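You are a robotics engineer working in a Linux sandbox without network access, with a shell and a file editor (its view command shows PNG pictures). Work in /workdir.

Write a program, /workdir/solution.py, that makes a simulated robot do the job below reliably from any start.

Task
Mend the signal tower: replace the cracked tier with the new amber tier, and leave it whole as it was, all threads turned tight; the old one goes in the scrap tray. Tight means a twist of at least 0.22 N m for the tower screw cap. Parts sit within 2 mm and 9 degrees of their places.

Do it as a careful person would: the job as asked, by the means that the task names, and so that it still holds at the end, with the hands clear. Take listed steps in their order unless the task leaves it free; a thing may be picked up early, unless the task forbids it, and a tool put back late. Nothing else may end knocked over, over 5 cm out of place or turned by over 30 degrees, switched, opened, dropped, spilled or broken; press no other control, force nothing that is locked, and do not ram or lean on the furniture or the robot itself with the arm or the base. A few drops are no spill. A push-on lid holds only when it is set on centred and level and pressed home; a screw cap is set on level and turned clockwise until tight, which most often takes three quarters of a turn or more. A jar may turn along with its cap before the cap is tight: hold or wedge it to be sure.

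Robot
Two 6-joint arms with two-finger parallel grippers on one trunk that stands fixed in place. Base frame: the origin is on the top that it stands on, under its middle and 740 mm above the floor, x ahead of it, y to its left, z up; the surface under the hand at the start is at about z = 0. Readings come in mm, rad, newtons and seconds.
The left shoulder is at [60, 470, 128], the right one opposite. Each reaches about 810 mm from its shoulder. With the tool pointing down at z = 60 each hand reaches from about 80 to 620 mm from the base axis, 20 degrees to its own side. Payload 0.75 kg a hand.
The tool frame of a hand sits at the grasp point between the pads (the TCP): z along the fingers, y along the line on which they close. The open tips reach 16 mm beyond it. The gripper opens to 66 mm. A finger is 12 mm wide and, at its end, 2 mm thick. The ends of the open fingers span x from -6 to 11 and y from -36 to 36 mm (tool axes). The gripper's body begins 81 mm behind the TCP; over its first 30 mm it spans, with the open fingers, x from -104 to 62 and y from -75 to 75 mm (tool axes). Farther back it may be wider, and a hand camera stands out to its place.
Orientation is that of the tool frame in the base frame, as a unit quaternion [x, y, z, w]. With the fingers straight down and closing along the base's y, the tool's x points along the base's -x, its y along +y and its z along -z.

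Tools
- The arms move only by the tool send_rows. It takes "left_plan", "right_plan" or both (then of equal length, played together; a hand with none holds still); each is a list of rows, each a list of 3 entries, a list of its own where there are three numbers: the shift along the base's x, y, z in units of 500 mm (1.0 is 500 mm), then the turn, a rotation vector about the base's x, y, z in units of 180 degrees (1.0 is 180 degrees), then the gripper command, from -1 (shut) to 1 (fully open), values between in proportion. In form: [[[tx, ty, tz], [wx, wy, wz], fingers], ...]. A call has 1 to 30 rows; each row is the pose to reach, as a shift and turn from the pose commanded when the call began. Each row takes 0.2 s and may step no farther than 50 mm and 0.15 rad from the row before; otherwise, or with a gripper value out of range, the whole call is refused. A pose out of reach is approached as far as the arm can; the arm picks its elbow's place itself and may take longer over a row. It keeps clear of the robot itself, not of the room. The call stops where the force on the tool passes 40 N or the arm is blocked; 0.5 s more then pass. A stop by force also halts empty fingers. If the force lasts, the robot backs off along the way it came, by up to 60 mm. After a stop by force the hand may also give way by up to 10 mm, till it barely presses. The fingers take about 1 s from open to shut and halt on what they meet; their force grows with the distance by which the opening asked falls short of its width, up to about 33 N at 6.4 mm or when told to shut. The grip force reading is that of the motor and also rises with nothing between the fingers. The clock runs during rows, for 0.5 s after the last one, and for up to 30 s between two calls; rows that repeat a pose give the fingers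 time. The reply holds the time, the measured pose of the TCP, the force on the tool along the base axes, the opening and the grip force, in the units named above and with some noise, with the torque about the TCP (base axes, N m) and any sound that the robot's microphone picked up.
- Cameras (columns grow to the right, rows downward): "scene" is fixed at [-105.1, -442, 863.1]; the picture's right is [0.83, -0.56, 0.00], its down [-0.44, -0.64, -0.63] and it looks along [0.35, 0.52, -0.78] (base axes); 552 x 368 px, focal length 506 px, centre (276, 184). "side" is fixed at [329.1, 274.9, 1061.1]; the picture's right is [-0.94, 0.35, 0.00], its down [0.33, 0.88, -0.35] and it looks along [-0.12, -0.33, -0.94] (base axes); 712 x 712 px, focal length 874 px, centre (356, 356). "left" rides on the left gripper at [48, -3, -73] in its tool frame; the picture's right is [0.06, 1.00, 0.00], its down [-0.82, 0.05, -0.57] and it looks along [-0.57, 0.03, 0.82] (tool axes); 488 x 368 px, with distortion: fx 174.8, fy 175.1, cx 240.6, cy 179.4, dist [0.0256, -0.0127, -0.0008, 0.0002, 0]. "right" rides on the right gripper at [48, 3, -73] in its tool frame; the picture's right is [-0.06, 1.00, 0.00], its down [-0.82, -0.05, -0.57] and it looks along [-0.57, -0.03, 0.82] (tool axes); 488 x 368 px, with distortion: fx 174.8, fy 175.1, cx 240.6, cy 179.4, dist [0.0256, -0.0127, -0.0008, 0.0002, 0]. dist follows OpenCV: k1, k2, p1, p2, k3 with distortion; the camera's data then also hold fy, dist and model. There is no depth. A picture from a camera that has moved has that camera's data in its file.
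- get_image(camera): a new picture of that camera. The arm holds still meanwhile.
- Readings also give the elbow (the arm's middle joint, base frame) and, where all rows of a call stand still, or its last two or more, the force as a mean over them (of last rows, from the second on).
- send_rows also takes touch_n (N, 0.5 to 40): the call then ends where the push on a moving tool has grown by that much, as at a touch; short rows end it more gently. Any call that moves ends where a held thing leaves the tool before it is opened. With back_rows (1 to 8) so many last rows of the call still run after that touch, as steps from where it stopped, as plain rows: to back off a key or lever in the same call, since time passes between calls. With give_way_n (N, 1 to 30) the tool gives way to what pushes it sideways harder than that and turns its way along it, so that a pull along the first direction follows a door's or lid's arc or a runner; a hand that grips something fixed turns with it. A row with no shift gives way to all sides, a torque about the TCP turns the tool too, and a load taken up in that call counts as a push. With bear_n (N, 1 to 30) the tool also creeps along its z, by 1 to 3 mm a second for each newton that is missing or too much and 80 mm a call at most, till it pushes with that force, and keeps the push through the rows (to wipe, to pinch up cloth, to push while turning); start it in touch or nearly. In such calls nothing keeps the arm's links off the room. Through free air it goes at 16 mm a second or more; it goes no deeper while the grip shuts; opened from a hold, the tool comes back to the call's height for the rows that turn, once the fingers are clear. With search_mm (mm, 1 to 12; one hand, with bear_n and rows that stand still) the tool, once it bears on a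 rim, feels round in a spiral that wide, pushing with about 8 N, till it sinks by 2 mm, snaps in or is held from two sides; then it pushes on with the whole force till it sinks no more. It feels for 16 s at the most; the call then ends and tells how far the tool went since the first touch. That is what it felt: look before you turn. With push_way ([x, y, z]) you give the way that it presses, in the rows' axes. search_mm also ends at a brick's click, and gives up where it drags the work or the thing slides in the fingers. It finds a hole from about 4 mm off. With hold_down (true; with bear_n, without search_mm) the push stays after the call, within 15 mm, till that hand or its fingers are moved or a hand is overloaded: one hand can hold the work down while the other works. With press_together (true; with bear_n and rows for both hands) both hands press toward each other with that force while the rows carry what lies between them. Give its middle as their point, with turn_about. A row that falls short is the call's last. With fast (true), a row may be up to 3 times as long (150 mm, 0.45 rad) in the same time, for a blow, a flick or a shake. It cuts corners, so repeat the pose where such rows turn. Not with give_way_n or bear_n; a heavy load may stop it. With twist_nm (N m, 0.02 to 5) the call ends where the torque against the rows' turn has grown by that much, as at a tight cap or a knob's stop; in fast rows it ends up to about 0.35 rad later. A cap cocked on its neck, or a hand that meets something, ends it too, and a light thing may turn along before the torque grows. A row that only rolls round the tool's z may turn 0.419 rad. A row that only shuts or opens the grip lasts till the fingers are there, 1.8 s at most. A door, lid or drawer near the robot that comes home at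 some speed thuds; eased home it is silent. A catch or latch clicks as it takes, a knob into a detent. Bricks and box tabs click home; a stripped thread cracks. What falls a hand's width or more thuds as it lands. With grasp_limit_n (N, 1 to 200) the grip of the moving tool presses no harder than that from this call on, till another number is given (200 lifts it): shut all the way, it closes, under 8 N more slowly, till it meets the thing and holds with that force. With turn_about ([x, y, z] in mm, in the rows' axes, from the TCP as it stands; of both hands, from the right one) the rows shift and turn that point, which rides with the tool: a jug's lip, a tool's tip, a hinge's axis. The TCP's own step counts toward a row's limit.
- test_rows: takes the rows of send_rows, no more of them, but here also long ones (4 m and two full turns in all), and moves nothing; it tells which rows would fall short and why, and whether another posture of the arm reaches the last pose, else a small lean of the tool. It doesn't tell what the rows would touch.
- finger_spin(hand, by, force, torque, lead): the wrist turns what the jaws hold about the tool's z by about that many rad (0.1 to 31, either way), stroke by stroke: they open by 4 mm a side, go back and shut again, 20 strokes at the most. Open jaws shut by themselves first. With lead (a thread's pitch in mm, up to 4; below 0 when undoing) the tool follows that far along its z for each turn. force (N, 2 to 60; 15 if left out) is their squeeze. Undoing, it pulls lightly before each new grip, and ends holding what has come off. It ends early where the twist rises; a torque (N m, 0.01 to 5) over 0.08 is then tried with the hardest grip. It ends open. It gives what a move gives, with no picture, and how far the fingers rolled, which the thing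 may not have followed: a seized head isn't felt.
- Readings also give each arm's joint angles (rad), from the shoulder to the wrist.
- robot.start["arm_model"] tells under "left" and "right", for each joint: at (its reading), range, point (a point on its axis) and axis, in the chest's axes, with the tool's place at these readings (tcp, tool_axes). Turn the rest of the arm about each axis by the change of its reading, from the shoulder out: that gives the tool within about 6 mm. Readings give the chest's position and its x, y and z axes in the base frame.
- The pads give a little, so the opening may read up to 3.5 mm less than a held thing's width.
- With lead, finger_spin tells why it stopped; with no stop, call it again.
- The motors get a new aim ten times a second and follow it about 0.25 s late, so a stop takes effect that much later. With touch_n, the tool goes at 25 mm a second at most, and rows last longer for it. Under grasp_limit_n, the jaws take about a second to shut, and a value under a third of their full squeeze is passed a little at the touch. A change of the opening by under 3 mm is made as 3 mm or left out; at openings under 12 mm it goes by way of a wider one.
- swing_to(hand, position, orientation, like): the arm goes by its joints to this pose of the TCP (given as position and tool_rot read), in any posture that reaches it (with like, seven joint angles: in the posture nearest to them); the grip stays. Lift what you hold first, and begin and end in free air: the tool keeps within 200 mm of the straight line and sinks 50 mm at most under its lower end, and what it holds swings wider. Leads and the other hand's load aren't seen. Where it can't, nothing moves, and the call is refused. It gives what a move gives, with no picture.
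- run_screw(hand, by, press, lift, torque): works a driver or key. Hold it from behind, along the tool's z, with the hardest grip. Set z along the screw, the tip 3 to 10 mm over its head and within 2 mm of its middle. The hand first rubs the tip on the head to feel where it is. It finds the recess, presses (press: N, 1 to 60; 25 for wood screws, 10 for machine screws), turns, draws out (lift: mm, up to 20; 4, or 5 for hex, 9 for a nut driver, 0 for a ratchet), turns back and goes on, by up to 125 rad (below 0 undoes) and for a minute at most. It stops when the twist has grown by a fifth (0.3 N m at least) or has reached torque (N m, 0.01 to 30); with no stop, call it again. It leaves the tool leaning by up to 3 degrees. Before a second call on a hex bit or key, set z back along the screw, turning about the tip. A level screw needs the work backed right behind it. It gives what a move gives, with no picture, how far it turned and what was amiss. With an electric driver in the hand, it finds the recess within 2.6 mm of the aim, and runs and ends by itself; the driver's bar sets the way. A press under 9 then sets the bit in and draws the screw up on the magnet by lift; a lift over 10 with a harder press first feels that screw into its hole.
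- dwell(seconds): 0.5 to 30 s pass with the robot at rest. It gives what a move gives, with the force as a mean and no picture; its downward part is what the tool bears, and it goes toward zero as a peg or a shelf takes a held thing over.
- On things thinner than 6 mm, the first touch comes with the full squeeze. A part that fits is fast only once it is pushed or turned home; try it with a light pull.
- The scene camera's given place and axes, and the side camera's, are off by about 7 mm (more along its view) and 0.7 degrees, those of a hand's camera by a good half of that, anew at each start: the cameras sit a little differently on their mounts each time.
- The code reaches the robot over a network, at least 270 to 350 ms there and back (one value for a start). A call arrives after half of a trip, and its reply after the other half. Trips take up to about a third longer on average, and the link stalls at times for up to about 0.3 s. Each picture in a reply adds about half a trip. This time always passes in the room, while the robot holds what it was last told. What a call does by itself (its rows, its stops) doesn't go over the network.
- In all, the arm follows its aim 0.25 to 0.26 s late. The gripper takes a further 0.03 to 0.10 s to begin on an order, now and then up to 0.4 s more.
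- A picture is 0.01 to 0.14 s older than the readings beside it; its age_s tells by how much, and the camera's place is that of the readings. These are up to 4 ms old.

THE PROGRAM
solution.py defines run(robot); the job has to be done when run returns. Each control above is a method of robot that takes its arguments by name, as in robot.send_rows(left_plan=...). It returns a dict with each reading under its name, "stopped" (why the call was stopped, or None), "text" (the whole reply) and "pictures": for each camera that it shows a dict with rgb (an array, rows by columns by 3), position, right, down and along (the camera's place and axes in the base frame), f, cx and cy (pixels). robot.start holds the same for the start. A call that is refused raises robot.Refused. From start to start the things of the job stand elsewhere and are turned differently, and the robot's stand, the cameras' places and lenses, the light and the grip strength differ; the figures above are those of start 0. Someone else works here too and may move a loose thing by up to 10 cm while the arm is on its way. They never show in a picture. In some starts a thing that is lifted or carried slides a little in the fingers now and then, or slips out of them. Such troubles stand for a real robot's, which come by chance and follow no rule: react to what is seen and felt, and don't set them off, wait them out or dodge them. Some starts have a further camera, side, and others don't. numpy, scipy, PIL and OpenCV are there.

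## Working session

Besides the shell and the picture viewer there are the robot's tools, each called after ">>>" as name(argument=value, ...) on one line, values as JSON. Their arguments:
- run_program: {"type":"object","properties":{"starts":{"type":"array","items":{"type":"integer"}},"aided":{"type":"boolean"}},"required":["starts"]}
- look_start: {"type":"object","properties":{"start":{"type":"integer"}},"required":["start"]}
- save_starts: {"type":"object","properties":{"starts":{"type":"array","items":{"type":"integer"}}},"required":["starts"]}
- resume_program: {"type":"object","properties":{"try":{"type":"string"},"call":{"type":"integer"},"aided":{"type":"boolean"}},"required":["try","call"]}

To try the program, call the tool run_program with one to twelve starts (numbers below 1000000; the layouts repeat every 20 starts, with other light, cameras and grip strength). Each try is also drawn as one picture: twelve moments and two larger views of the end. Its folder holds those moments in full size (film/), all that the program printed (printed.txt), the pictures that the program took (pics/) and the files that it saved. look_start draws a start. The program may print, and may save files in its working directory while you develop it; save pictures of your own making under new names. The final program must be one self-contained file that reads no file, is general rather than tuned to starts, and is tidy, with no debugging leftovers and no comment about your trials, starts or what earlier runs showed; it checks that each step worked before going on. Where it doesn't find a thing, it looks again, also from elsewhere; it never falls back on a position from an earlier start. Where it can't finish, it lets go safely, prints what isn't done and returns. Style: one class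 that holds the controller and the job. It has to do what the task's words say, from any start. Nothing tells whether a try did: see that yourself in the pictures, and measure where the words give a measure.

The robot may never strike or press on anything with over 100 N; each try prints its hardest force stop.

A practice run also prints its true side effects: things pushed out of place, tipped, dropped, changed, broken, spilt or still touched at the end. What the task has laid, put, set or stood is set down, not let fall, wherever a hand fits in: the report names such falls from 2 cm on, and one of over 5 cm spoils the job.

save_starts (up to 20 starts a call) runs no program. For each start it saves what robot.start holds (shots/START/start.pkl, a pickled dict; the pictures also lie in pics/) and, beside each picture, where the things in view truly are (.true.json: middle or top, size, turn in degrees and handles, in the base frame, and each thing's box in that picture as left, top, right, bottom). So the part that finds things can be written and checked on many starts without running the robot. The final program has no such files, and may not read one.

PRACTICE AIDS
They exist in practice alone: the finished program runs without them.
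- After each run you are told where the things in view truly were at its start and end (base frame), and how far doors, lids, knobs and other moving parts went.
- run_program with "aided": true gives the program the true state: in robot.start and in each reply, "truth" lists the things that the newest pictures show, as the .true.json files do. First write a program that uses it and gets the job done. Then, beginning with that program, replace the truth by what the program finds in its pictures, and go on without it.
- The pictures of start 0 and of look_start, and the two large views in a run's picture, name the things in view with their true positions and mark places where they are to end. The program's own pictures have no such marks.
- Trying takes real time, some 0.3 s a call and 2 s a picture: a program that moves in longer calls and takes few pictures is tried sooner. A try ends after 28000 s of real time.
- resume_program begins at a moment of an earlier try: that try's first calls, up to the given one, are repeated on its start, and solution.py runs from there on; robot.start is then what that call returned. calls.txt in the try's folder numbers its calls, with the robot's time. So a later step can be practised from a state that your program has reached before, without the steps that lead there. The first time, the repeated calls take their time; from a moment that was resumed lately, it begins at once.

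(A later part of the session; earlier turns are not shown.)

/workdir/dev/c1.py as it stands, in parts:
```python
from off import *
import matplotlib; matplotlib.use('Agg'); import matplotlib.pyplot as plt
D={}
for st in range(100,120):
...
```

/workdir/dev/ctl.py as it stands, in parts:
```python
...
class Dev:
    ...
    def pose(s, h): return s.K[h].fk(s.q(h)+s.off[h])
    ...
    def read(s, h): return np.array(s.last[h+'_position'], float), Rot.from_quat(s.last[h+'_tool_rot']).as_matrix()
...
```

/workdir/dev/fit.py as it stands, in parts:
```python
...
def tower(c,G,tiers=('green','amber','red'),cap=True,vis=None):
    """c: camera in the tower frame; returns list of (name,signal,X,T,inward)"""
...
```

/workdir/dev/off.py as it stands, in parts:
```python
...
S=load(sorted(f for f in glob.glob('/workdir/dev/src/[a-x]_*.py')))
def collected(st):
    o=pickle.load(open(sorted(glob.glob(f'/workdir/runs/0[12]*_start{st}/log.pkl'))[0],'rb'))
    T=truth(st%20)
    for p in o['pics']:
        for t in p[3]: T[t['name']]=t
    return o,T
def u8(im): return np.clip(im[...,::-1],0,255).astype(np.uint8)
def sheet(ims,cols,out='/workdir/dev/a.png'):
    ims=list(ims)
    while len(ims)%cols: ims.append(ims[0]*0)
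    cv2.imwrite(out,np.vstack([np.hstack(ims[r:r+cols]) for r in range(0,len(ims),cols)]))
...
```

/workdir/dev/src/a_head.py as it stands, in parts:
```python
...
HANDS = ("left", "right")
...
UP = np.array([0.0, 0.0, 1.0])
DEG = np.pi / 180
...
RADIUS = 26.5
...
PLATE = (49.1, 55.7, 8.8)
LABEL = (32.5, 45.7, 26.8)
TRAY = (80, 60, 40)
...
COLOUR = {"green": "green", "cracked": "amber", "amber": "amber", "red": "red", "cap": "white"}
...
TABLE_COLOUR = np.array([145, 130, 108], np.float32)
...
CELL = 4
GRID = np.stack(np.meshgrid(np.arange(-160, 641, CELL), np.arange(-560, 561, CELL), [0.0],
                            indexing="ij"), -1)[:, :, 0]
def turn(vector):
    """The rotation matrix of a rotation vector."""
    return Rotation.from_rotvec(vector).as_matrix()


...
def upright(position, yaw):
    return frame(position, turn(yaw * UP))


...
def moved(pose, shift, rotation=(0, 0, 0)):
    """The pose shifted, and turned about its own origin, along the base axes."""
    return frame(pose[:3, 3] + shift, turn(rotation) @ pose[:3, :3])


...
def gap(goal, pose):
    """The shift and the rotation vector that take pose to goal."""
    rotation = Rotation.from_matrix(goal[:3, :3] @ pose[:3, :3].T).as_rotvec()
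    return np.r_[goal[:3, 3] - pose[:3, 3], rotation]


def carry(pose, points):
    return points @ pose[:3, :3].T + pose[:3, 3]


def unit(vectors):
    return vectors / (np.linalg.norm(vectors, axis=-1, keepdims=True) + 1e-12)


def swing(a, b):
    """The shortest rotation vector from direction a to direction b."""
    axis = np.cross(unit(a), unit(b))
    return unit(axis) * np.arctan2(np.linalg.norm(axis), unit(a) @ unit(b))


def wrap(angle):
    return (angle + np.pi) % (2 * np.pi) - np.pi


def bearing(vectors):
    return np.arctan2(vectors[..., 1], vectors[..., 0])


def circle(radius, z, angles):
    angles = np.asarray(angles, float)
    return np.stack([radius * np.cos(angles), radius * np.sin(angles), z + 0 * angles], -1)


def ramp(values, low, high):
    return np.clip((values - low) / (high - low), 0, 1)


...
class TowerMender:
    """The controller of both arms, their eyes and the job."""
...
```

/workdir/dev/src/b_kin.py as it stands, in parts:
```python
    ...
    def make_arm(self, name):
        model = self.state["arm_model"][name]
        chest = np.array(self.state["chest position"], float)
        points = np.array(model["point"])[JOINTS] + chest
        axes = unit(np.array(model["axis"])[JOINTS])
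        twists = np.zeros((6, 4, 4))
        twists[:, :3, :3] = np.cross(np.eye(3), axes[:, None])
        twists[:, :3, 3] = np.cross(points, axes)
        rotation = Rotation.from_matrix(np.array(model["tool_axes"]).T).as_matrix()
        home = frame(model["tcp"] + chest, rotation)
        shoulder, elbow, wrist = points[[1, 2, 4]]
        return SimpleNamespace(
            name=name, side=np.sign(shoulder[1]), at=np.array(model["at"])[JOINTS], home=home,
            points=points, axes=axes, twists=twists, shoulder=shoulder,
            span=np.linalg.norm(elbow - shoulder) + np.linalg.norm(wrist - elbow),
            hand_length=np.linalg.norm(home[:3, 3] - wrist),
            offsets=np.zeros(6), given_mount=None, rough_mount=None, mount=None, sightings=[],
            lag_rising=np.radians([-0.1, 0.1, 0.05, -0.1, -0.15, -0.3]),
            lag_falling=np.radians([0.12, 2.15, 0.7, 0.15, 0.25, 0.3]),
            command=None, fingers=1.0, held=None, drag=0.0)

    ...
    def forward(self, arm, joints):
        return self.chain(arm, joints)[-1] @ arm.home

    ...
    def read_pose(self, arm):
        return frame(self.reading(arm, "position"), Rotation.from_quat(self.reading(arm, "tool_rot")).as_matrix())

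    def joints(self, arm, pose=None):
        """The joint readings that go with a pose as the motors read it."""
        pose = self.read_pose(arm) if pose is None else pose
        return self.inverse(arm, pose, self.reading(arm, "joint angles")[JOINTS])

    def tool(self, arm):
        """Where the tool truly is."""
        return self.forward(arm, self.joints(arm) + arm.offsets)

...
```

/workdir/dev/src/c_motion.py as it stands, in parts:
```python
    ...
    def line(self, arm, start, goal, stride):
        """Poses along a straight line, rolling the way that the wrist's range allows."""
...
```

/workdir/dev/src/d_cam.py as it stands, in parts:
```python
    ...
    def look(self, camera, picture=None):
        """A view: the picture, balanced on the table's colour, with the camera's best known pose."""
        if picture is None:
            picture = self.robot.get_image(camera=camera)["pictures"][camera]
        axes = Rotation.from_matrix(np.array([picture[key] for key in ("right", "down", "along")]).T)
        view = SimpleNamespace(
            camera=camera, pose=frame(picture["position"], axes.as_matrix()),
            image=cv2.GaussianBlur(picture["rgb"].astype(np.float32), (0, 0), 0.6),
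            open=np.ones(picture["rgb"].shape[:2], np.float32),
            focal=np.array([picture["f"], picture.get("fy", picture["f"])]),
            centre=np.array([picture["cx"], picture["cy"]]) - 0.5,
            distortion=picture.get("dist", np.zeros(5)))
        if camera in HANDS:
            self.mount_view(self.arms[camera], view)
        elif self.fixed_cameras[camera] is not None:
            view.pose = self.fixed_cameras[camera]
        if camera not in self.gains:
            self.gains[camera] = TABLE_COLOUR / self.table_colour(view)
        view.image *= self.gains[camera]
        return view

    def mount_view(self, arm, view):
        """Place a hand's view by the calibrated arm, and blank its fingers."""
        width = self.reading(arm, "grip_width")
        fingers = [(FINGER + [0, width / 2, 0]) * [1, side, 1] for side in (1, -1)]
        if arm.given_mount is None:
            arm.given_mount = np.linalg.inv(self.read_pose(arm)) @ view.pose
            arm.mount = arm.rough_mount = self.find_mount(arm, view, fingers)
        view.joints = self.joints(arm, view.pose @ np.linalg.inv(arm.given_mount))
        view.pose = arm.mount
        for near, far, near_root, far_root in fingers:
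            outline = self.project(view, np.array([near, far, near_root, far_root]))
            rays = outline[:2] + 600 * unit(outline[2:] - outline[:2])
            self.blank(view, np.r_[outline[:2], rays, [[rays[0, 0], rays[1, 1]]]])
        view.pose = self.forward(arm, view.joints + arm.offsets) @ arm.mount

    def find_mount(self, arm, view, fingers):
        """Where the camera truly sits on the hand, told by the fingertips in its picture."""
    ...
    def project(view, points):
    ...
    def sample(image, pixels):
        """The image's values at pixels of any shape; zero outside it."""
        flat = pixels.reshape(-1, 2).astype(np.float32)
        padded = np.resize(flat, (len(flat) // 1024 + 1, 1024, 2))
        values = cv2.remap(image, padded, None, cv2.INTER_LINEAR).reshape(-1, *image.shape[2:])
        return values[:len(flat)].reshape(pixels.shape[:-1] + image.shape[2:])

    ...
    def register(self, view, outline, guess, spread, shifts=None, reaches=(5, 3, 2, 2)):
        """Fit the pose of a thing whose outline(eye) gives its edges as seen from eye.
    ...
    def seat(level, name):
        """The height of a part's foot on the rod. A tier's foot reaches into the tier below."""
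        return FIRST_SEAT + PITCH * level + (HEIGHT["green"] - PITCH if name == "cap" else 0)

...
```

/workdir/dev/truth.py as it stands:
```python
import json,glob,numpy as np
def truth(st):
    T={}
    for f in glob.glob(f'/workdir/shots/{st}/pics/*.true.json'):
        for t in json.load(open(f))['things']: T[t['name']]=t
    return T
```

View /workdir/dev/a.png

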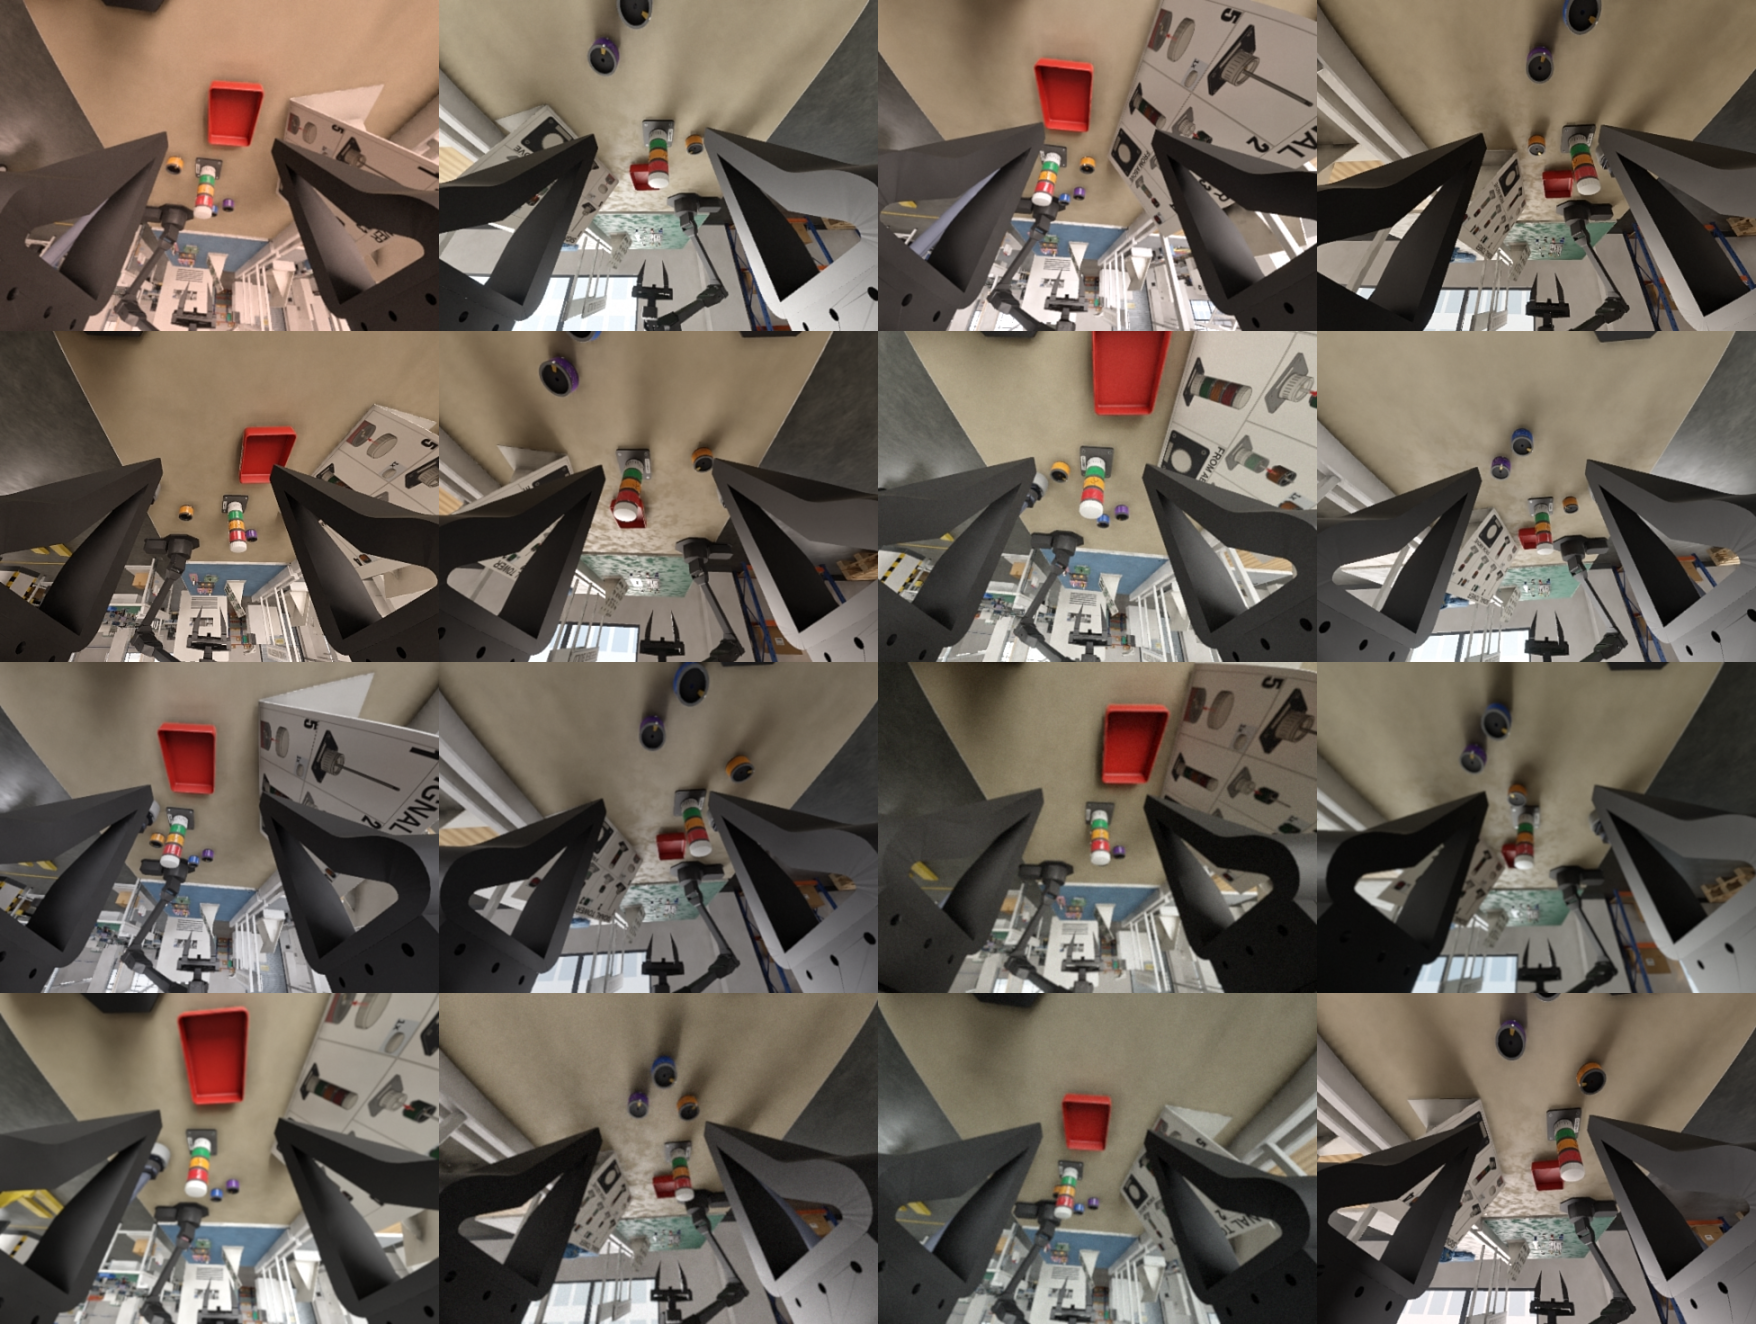

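```bash
cd /workdir; python3 - <<'P'
s=open('dev/c1.py').read()
s=s.replace("import matplotlib; matplotlib.use('Agg'); import matplotlib.pyplot as plt\n","")
s=s[:s.index('fig,ax=')]+'''
for k in D:
    x=np.vstack(D[k]); p=lambda a:np.percentile(a,[2,10,50,90,98])
    print('%8s'%k,'u',p(x[:,0]),'v',p(x[:,1]),'u+v',p(x[:,0]+x[:,1]),'L',p(x[:,2]))
'''
open('dev/c1.py','w').write(s)
P
time python3 dev/c1.py
```

```text
100 [0.9  0.   0.   0.88 0.84 0.89 0.82 0.88]
101 [0.86 0.   0.   0.55 0.9  0.91 0.8  0.83]
102 [0.88 0.   0.06 0.65 0.88 0.89 0.8  0.79]
103 [0.86 0.01 0.05 0.9  0.87 0.89 0.85 0.87]
104 [0.91 0.   0.   0.87 0.93 0.92 0.85 0.89]
105 [0.88 0.   0.   0.9  0.88 0.9  0.83 0.86]
106 [0.86 0.   0.   0.71 0.89 0.89 0.84 0.87]
107 [0.91 0.   0.   0.82 0.9  0.91 0.86 0.85]
108 [0.89 0.   0.   0.87 0.88 0.89 0.81 0.85]
109 [0.89 0.   0.   0.8  0.91 0.89 0.87 0.89]
110 [0.89 0.07 0.   0.88 0.87 0.89 0.82 0.82]
111 [0.9  0.03 0.   0.76 0.89 0.9  0.83 0.85]
112 [0.86 0.   0.   0.89 0.86 0.88 0.8  0.83]
113 [0.84 0.   0.   0.91 0.89 0.89 0.82 0.89]
114 [0.82 0.   0.   0.86 0.91 0.92 0.87 0.87]
115 [0.81 0.   0.   0.81 0.86 0.88 0.79 0.83]
116 [0.89 0.   0.   0.89 0.89 0.89 0.85 0.85]
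117 [0.89 0.   0.04 0.89 0.87 0.87 0.82 0.85]
118 [0.94 0.   0.   0.91 0.87 0.9  0.82 0.85]
119 [0.94 0.01 0.06 0.77 0.86 0.86 0.84 0.85]
   green u [-1.28 -1.13 -0.87 -0.55 -0.25] v [0.14 0.25 0.36 0.48 0.54] u+v [-0.94 -0.81 -0.48 -0.21 -0.04] L [-1.18 -1.04 -0.76 -0.23 -0.04]
   amber u [0.13 0.2  0.37 0.45 0.48] v [0.2  0.51 0.77 0.94 1.03] u+v [0.4  0.73 1.13 1.33 1.45] L [-0.88 -0.76 -0.49  0.04  0.19]
     red u [0.42 0.91 1.15 1.32 1.42] v [-0.27 -0.22 -0.12 -0.02  0.03] u+v [0.4  0.78 1.01 1.21 1.3 ] L [-1.16 -1.07 -0.77 -0.29 -0.04]
  amber2 u [-0.07  0.01  0.29  0.45  0.5 ] v [-0.14 -0.04  0.65  0.93  1.02] u+v [-0.21 -0.03  0.97  1.33  1.45] L [-0.93 -0.78 -0.39  0.16  0.44]
     top u [-0.11 -0.08 -0.04  0.1   0.21] v [-0.21 -0.17 -0.13  0.06  0.31] u+v [-0.28 -0.23 -0.17  0.19  0.5 ] L [-2.1  -1.94 -1.66 -1.01  0.38]
     cap u [-0.09 -0.08 -0.07 -0.06 -0.05] v [-0.17 -0.16 -0.14 -0.11 -0.09] u+v [-0.26 -0.24 -0.21 -0.18 -0.16] L [0.18 0.28 0.39 0.51 0.6 ]
   table u [-0.08 -0.05  0.    0.06  0.36] v [-0.17 -0.12  0.01  0.08  0.22] u+v [-0.24 -0.16  0.01  0.15  0.63] L [-1.38 -0.59 -0.03  0.14  0.42]
    tray u [0.11 0.25 0.89 1.29 1.43] v [-0.16 -0.15 -0.1  -0.03  0.01] u+v [-0.04  0.1   0.81  1.25  1.37] L [-1.55 -1.23 -0.66 -0.02  0.28]
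 leaflet u [-0.27 -0.07 -0.04  0.02  0.19] v [-0.18 -0.13 -0.09 -0.03  0.15] u+v [-0.27 -0.2  -0.12 -0.03  0.21] L [-1.62 -1.36 -0.11  0.18  0.24]
real	0m39.625s
user	0m34.683s
sys	0m4.232s
```

```bash
cd /workdir; python3 - <<'P'
s=open('dev/src/d_cam.py').read()
s=s.replace('''            arm.given_mount = np.linalg.inv(self.read_pose(arm)) @ view.pose
            arm.mount = arm.rough_mount = self.find_mount(arm, view, fingers)
        view.joints = self.joints(arm, view.pose @ np.linalg.inv(arm.given_mount))
''','''            arm.given_mount = np.linalg.inv(self.read_pose(arm)) @ view.pose
        view.joints = self.joints(arm, view.pose @ np.linalg.inv(arm.given_mount))
        if arm.mount is None:
            arm.mount = arm.rough_mount = self.find_mount(arm, view, fingers)
''')
open('dev/src/d_cam.py','w').write(s)
P
cat > dev/src/e_find.py <<'P'
    # ------------------------------------------------------------------ finding things by colour

    @staticmethod
    def tints(view):
        """For each pixel its redness, yellowness and lightness, as logarithms relative to the table."""
        logs = np.log((view.image + 8) / (TABLE_COLOUR + 8))
        return logs[..., 0] - logs[..., 1], logs[..., 1] - logs[..., 2], logs.mean(-1)

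    def colour_map(self, view, colour):
        """How surely each pixel has this colour, from 0 to 1."""
        if colour not in view.maps:
            red, yellow, light = self.tints(view)
            view.maps.update(
                red=ramp(red, 0.25, 0.6) * ramp(red - 2 * yellow, 0.2, 0.5),
                amber=ramp(yellow, 0.2, 0.5) * ramp(red, 0, 0.12),
                green=ramp(-red, 0.2, 0.5) * ramp(yellow, -0.05, 0.1),
                white=ramp(light - 1.5 * (red + yellow), 0.25, 0.5) * ramp(-red - yellow, 0.06, 0.15),
                dark=ramp(-light, 0.45, 0.9) * ramp(-np.abs(red) - np.abs(yellow), -0.6, -0.4))
        return view.maps[colour]

    def match(self, view, pattern, places, yaws=None):
        """How well a pattern fits at each place, turned by yaws or else toward the camera.

        A pattern lists groups of points with the colour that they have, or lack.
        """
        yaws = bearing(view.pose[:3, 3] - places) if yaws is None else yaws
        along, across = circle(1, 0, yaws)[..., None, :], circle(1, 0, yaws + np.pi / 2)[..., None, :]
        score = 1.0
        for points, colour, present in pattern:
            world = places[..., None, :] + points[:, :1] * along + points[:, 1:2] * across + points[:, 2:] * UP
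            share = self.sample(self.colour_map(view, colour) * view.open, self.project(view, world)).mean(-1)
            score = score * (share if present else 1 - share)
        return score

    @staticmethod
    def band(foot):
        """Points on the half of a tier's coloured band that faces along x."""
        return np.vstack([circle(RADIUS, foot + z, np.linspace(-0.8, 0.8, 4)) for z in (18, 32)])

    def part_pattern(self, name):
        if name == "cap":
            return [(circle(17, 15, np.arange(6) * 60 * DEG), "white", True),
                    (circle(36, 0, np.linspace(-1.8, 1.8, 7)), "white", False),
                    (circle(36, 18, np.linspace(1.6, 2 * np.pi - 1.6, 6)), "white", False)]
        return [(self.band(0), COLOUR[name], True),
                (circle(13, 46, np.arange(6) * 60 * DEG), "dark", True),
                (circle(38, 25, [-1.9, -1.3, 1.3, 1.9]), COLOUR[name], False)]

    def agreed_scores(self, scores):
        """The mean of the two best views, each allowed to be a cell off."""
        kernel = np.ones((3, 3), np.uint8)
        eased = [0.3 * score + 0.7 * cv2.dilate(score, kernel) for score in np.float32(scores)]
        return np.sort(eased, axis=0)[-2:].mean(0)

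    @staticmethod
    def peak(scores):
        """The place on the table where the scores are highest, and the score there."""
        scores = cv2.GaussianBlur(np.float32(scores), (0, 0), 0.8)
        return GRID[np.unravel_index(np.argmax(scores), scores.shape)].astype(float), float(scores.max())

    @staticmethod
    def distances(place):
        return np.linalg.norm(GRID[..., :2] - place[:2], axis=-1)

    def find_tower(self, views):
        """The tower's pose, roughly: by its stack of colours, and the label on its plate."""
        pattern = [(self.band(self.seat(level, name)), COLOUR[name], True)
                   for level, name in enumerate(self.stack[:-1])]
        found = [self.peak(self.match(view, pattern, GRID)) for view in views]
        place = max(found, key=lambda item: item[1])[0]
        sure = [(view, spot) for view, (spot, score) in zip(views, found)
                if score > 0.15 and np.linalg.norm(spot - place) < 90]
        if not sure:
            return None
        yaws = np.arange(0, 360, 3) * DEG
        corners = np.array([[x, y, PLATE[2]] for x in (-1, 1) for y in (-1, 1)]) * [PLATE[0] - 7, PLATE[1] - 7, 1]
        label = np.array([[np.mean(LABEL[:2]), y, PLATE[2]] for y in np.linspace(-24, 24, 9)])
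        votes = 0
        for view, spot in sure:
            light = np.clip(self.tints(view)[2], -1, 0.3) * view.open
            for points, sign in ((label, 1), (label * [-1, 1, 1], -1), (corners, -1)):
                world = np.array([carry(upright(spot, yaw), points) for yaw in yaws])
                votes = votes + sign * self.sample(light, self.project(view, world)).mean(1)
        return upright(sure[0][1], yaws[np.argmax(votes)])

    def find_tray(self, views):
        """The tray's pose: the rectangle of its size that is reddest inside and least so around."""
        length, width, height = TRAY
        maps = [self.sample(self.colour_map(view, "red") * view.open, self.project(view, GRID + 0.7 * height * UP))
                for view in views]
        red = np.float32(np.sort(maps, axis=0)[-2:].mean(0))
        offsets = np.stack(np.meshgrid(*[np.arange(-30, 31) * CELL] * 2, indexing="ij"), -1)
        best = (None, 0.35)
        for yaw in np.arange(0, 180, 6) * DEG:
            beyond = np.max(np.abs(offsets @ turn(yaw * UP)[:2, :2]) - [length, width], axis=-1)
            inside, around = beyond < 0, (beyond > 4) & (beyond < 20)
            kernel = inside / inside.sum() - around / around.sum()
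            place, score = self.peak(cv2.filter2D(red, -1, kernel, borderType=cv2.BORDER_CONSTANT))
            if score > best[1]:
                best = (upright(place, yaw), score)
        return best[0]

    def bare_table(self, view):
        """The cells of the map that this view shows as bare: wide, smooth and of the table's colour."""
        red, yellow, light = (cv2.GaussianBlur(tint, (0, 0), 1.2) for tint in self.tints(view))
        slope = np.hypot(*np.gradient(light)) + np.hypot(*np.gradient(red + yellow))
        plain = (slope < 0.035) & (np.abs(red) < 0.12) & (np.abs(yellow) < 0.2) & (light > -0.9) & (view.open > 0)
        plain = cv2.morphologyEx(np.uint8(plain), cv2.MORPH_OPEN, np.ones((3, 3), np.uint8))
        labels = cv2.connectedComponents(plain, connectivity=4)[1]
        sizes = np.bincount(labels.ravel())
        warmth = np.bincount(labels.ravel(), (red + yellow).ravel()) / np.maximum(sizes, 1)
        table = (sizes > 400) & (warmth > np.where(sizes > 6000, -0.08, -0.03))
        bare = np.float32(table[labels] & (plain > 0) & (red + yellow > -0.13))
        return self.sample(bare, self.project(view, GRID)) > 0.5

    # ------------------------------------------------------------------ calibration

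    def sight_tower(self, view, doubt):
        """Fit the tower in a view where it may be doubt mm off, and correct that camera by it."""
        middle = self.tower[:3, 3] + 60 * UP
        sight = unit(middle - view.pose[:3, 3])
        sideways = unit(np.cross(sight, UP))
        shifts = np.mgrid[-1:1:49j, -1:1:49j].reshape(2, -1).T @ [sideways, np.cross(sideways, sight)] * doubt
        fit = self.register(view, self.tower_outline, self.tower, [40, 40, 40, 0.07, 0.07, 0.07], shifts,
                            (5, 3, 2, 2) if doubt > 10 else (3, 2, 2))
        if fit.quality < 0.5:
            return False
        if view.camera in HANDS:
            arm = self.arms[view.camera]
            fit.pose, fit.joints, fit.eye = np.linalg.inv(view.pose) @ fit.pose, view.joints, view.pose
            elsewhere = [old for old in arm.sightings if np.abs(old.joints - view.joints).max() > 8 * DEG]
            arm.sightings = elsewhere + [fit]
            self.calibrate()
            view.pose = self.forward(arm, view.joints + arm.offsets) @ arm.mount
        else:
            view.pose = moved(view.pose, 0, swing(fit.pose[:3, 3] + 60 * fit.pose[:3, 2] - view.pose[:3, 3], sight))
            self.fixed_cameras[view.camera] = view.pose
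        return True

    def calibrate(self):
        """Fit the joints' offsets, the cameras' mounts and the tower's place to all sightings.

        Each arm's newest sighting counts most, so that the model is best where the arm now is.
        """
        arms = list(self.arms.values())
        spread = np.r_[[1.5 * DEG] * 6, [0.8] * 3, [0.4 * DEG] * 3]
        weights = {}
        for arm in arms:
            for fit in arm.sightings:
                lever = np.eye(6)
                lever[:3, 3:] = np.cross(np.eye(3), fit.eye[:3, 3] - self.tower[:3, 3])
                slack = np.repeat((0.2, 0.1 * DEG) if fit is arm.sightings[-1] else (1.5, 0.3 * DEG), 3)
                weights[id(fit)] = np.linalg.inv(np.linalg.cholesky(fit.covariance + lever * slack ** 2 @ lever.T))

        def misses(values):
            self.tower = upright((*values[:2], 0), values[2])
            terms = []
            for arm, errors in zip(arms, values[3:].reshape(2, 12)):
                arm.errors, arm.offsets = errors.copy(), errors[:6].copy()
                if arm.sightings:
                    arm.mount = moved(arm.rough_mount, errors[6:9], errors[9:])
                terms.append(errors / spread)
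                for fit in arm.sightings:
                    seen = self.forward(arm, fit.joints + arm.offsets) @ arm.mount @ fit.pose
                    terms.append(weights[id(fit)] @ gap(self.tower, seen))
            return np.concatenate(terms)

        values = np.r_[self.tower[:2, 3], bearing(self.tower[:3, 0]), arms[0].errors, arms[1].errors]
        misses(least_squares(misses, values, x_scale=np.r_[1, 1, DEG, spread, spread], max_nfev=5).x)

P
sed -i 's/offsets=np.zeros(6), given_mount/errors=np.zeros(12), offsets=np.zeros(6), given_mount/' dev/src/b_kin.py
sed -i 's/distortion=picture.get("dist", np.zeros(5)))/distortion=picture.get("dist", np.zeros(5)), maps={})/' dev/src/d_cam.py
cat > dev/c2.py <<'P'
from off import *
import time
ims=[]; noside=len(sys.argv)>1
for st in range(100,120):
    t0=time.time()
    o,T=collected(st); m=S.TowerMender(types.SimpleNamespace(start=o['start']))
    c=np.array(T['red tier']['centre'])*[1,1,0]
    pics=[p for p in o['pics'] if not(noside and p[0]=='side')]; n=len(pics)-4
    def look(p): m.state=p[1]; return m.look(p[0],p[2])
    V=[look(p) for p in pics[:n]]; V.sort(key=lambda v:v.camera in S.HANDS)
    m.tower=m.find_tower(V); e0=np.r_[m.tower[:2,3]-c[:2],np.degrees(S.wrap(S.bearing(m.tower[:3,0])-np.pi))]
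    ok=[m.sight_tower(v,70) for v in V if v.camera in S.HANDS]
    ok+=[m.sight_tower(look(p),25) for p in pics[n:]]
    V=[look(p) for p in pics[:n]]; ok+=[m.sight_tower(v,30) for v in V]
    e1=np.r_[m.tower[:2,3]-c[:2],np.degrees(S.wrap(S.bearing(m.tower[:3,0])-np.pi))]
    bare=np.any([m.bare_table(v) for v in V],0)
    sc=m.agreed_scores([m.match(v,m.part_pattern('amber'),S.GRID) for v in V]); p,s=m.peak(sc); p2,s2=m.peak(sc*(m.distances(p)>40))
    tr=m.find_tray(V); cs=m.agreed_scores([m.match(v,m.part_pattern('cap'),S.GRID) for v in V]); rs=m.agreed_scores([m.match(v,m.part_pattern('red'),S.GRID) for v in V])
    print(st,e0.round(),e1.round(1),'' if all(ok) else ok,'amb',(p-T['amber tier']['centre'])[:2],'%.2f/%.2f'%(s,s2),'tray',(tr[:3,3]-T['scrap tray']['centre'])[:2],round(np.degrees(S.bearing(tr[:3,0]))),'cap %.2f %.2f red %.2f %.2f'%(cs.max(),(cs*~bare).max(),rs.max(),(rs*~bare).max()),'%.1fs'%(time.time()-t0))
    im=np.dstack([bare*180+0*sc,bare*180+200*cs,bare*180+255*sc]).clip(0,255).astype(np.uint8).copy()
    px=lambda p:(int((p[1]+560)/4),int((p[0]+160)/4))
    for k,t in T.items():
        if 'centre' in t: cv2.polylines(im,[np.array([px(S.carry(S.upright(t['centre'],np.radians(t['yaw'])),np.array([a,b,0])*t['size']/2)) for a,b in((1,1),(1,-1),(-1,-1),(-1,1))])],True,(255,120,0))
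    ims.append(im[::-1,::-1])
sheet(ims,5)
P
time python3 dev/c2.py 1
```

```text
100 [  8. -10.  -6.] [5.3 3.  0.6]  amb [7. 4.] 0.67/0.15 tray [ 6. 38.] 0 cap 0.50 0.43 red 0.13 0.13 4.2s
101 [ 0.  8. -3.] [12.  -1.8  0.1]  amb [12.  0.] 0.78/0.07 tray [14.  8.] 90 cap 0.50 0.50 red 0.19 0.19 4.4s
102 [-14.  -6.  -6.] [3.1 0.4 0.1]  amb [-1.  0.] 0.91/0.09 tray [ 4. 14.] 90 cap 0.52 0.52 red 0.18 0.18 4.8s
103 [-8.  2.  0.] [ 8.9 -0.   0.4]  amb [13.  1.] 0.86/0.12 tray [10. 18.] 90 cap 0.57 0.57 red 0.22 0.17 4.4s
104 [ -8.  -8. 102.] [ 11.2  -0.1 101.9]  amb [ 9. -1.] 0.85/0.08 tray [ 6. 44.] 0 cap 0.81 0.81 red 0.34 0.34 4.3s
105 [ -8. -18.   9.] [-0.7  1.6  0.2]  amb [-1. -1.] 0.86/0.11 tray [2. 6.] 90 cap 0.50 0.50 red 0.12 0.12 3.3s
106 [ 2. -6.  3.] [ 6.6 -0.4  0.1]  amb [6. 0.] 0.90/0.10 tray [8. 6.] 90 cap 0.82 0.82 red 0.25 0.25 2.8s
107 [ 20. -12.   9.] [-3.1 -0.9  0.1]  amb [-6. -2.] 0.90/0.12 tray [-14. -20.] 0 cap 0.82 0.82 red 0.20 0.20 2.8s
108 [-18.  -8.   0.] [ 9.1 -0.8  0.4]  amb [8. 0.] 0.69/0.08 tray [12. 12.] 90 cap 0.51 0.51 red 0.10 0.10 3.1s
109 [ 0. -4.  6.] [7.7 0.9 0.3]  amb [4. 4.] 0.70/0.11 tray [6. 4.] 90 cap 0.49 0.46 red 0.22 0.22 3.4s
110 [ 4. -2. -3.] [ 0.4 -0.3 -0.2]  amb [ 0. -1.] 0.95/0.13 tray [ 2. 14.] 90 cap 0.58 0.58 red 0.13 0.09 3.2s
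111 [ 2.  2. -9.] [ 0.4 -0.4 -0.5]  amb [-3.  1.] 0.83/0.08 tray [ 4. 14.] 90 cap 0.52 0.52 red 0.15 0.15 3.3s
112 [-14.  26.   0.] [ 8.3 -1.3  0.3]  amb [ 5. -3.] 0.91/0.13 tray [8. 6.] 90 cap 0.52 0.52 red 0.10 0.10 3.4s
113 [  8.  20. -12.] [11.  -0.1 -0.1]  amb [9. 1.] 0.90/0.08 tray [14. 16.] 90 cap 0.53 0.53 red 0.17 0.17 3.4s
114 [-12.  -2.  12.] [ 6.9  2.2 -0.2]  amb [6. 2.] 0.95/0.15 tray [10. 10.] 96 cap 0.64 0.64 red 0.24 0.24 3.6s
115 [  6.  -8. 114.] [ 17.5  -1.2 106.5]  amb [11.  0.] 0.38/0.07 tray [12. 36.] 0 cap 0.66 0.66 red 0.15 0.15 3.7s
116 [8. 2. 0.] [ 4.1 -1.4 -0.9]  amb [ 5. -2.] 0.90/0.13 tray [10. 18.] 90 cap 0.53 0.53 red 0.10 0.10 3.5s
117 [22. 18.  6.] [1.4 0.9 0.5]  amb [1. 1.] 0.93/0.11 tray [ 4. 10.] 96 cap 0.74 0.74 red 0.21 0.21 3.3s
118 [-4.  6.  0.] [ 8.1 -0.5  0.3]  amb [ 8. -1.] 0.86/0.10 tray [ 6. 34.] 0 cap 0.42 0.42 red 0.25 0.25 3.3s
119 [10.  4.  0.] [7.1 1.7 0.8]  amb [5. 1.] 0.89/0.13 tray [ 4. 20.] 96 cap 0.78 0.78 red 0.08 0.07 3.3s
real	1m13.012s
user	1m5.032s
sys	0m8.079s
```

View /workdir/dev/a.png

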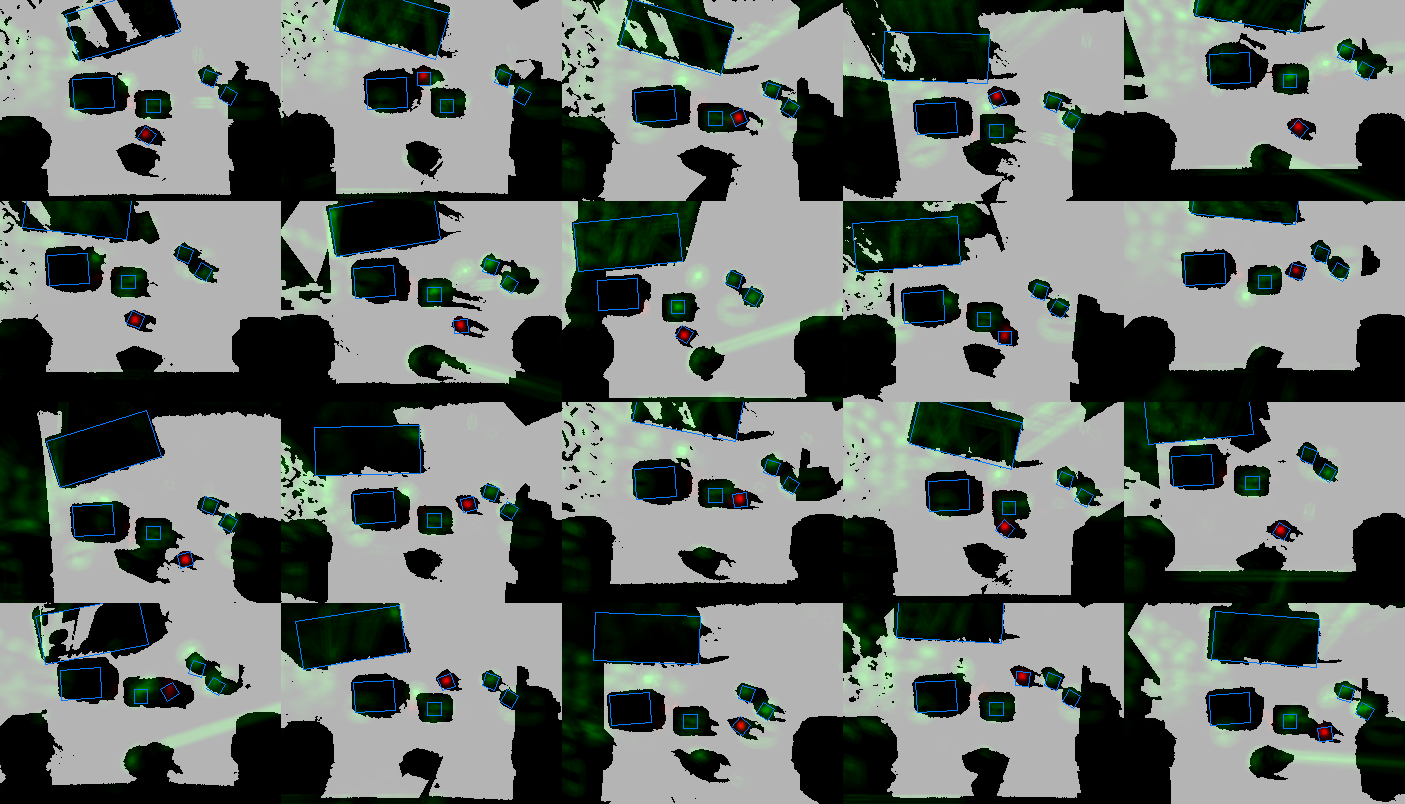

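```bash
cd /workdir; cat > dev/c3.py <<'P'
from off import *
ims=[]
def box(x0,x1,y,z0,z1):
    c=np.array([[x,s*y,z] for x in(x0,x1) for s in(-1,1) for z in(z0,z1)],float)
    return [(c[i],c[j]) for i in range(8) for j in range(i) if bin(i^j).count('1')==1]
B=box(-30,30,77,-81,-111)+box(-106,-45,35,-81,-150)+box(35,80,21,-58,-100)+[(np.array([0,s*a,b]),np.array([0,s*c,d])) for s in(1,-1) for a,b,c,d in((36,21,47,-10),(47,-10,75,-50))]
for st in range(100,120):
    o,T=collected(st); m=S.TowerMender(types.SimpleNamespace(start=o['start']))
    c=np.array(T['red tier']['centre'])*[1,1,0]; m.tower=S.upright(c,np.pi); pics=o['pics']
    def look(p): m.state=p[1]; return m.look(p[0],p[2])
    V=[look(p) for p in pics[:4]]
    cand=[]
    for k in ('scene','side'):
        v=m.look(k,o['start']['pictures'][k])
        for h in S.HANDS:
            u=m.project(v,np.array(o['start'][h+'_position'])+[0,0,60]); H,W=v.open.shape
            if 110<u[0]<W-110 and 110<u[1]<H-110 and k=='side': cand.append((v,h))
    if not cand: continue
    [m.sight_tower(v,70) for v in V if v.camera in S.HANDS]; [m.sight_tower(look(p),25) for p in pics[4:]]; [m.sight_tower(v,30) for v in V[::3]]
    m.state=o['start']
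    for v,h in cand[:1]:
        v=m.look(v.camera,o['start']['pictures'][v.camera]); P=m.tool(m.arms[h]); u=m.project(v,P[:3,3]+[0,0,70]); k=1.6
        A=np.array([[k,0,220-k*u[0]],[0,k,220-k*u[1]]]); im=cv2.warpAffine(u8(255*(v.image/255)**.55),A,(440,440))
        px=lambda X:tuple((A@np.r_[m.project(v,X),1]).astype(int).tolist())
        for a,b in B: cv2.line(im,px(S.carry(P,a)),px(S.carry(P,b)),(0,255,255),1,cv2.LINE_AA)
        ims.append(im)
    if len(ims)==6: break
for st in (100,110):
    o,T=collected(st); m=S.TowerMender(types.SimpleNamespace(start=o['start'])); m.tower=S.upright(np.array(T['red tier']['centre'])*[1,1,0],np.pi)
    v=m.look('scene',o['pics'][0][2]); m.sight_tower(v,30); u=m.project(v,np.array([0,0,130.])); k=2.2
    A=np.array([[k,0,220-k*u[0]],[0,k,220-k*u[1]]]); im=cv2.warpAffine(u8(255*(v.image/255)**.55),A,(440,440))
    for r,z in((45,0),(45,40),(35,80),(20,120),(20,200),(20,300),(20,400)):
        cv2.polylines(im,[(np.c_[m.project(v,S.circle(r,z,np.arange(24)*15*S.DEG)),np.ones(24)]@A.T).astype(np.int32)],True,(0,255,255),1,cv2.LINE_AA)
    ims.append(im)
sheet(ims,4)
P
python3 dev/c3.py
```

```text
(no output)
```

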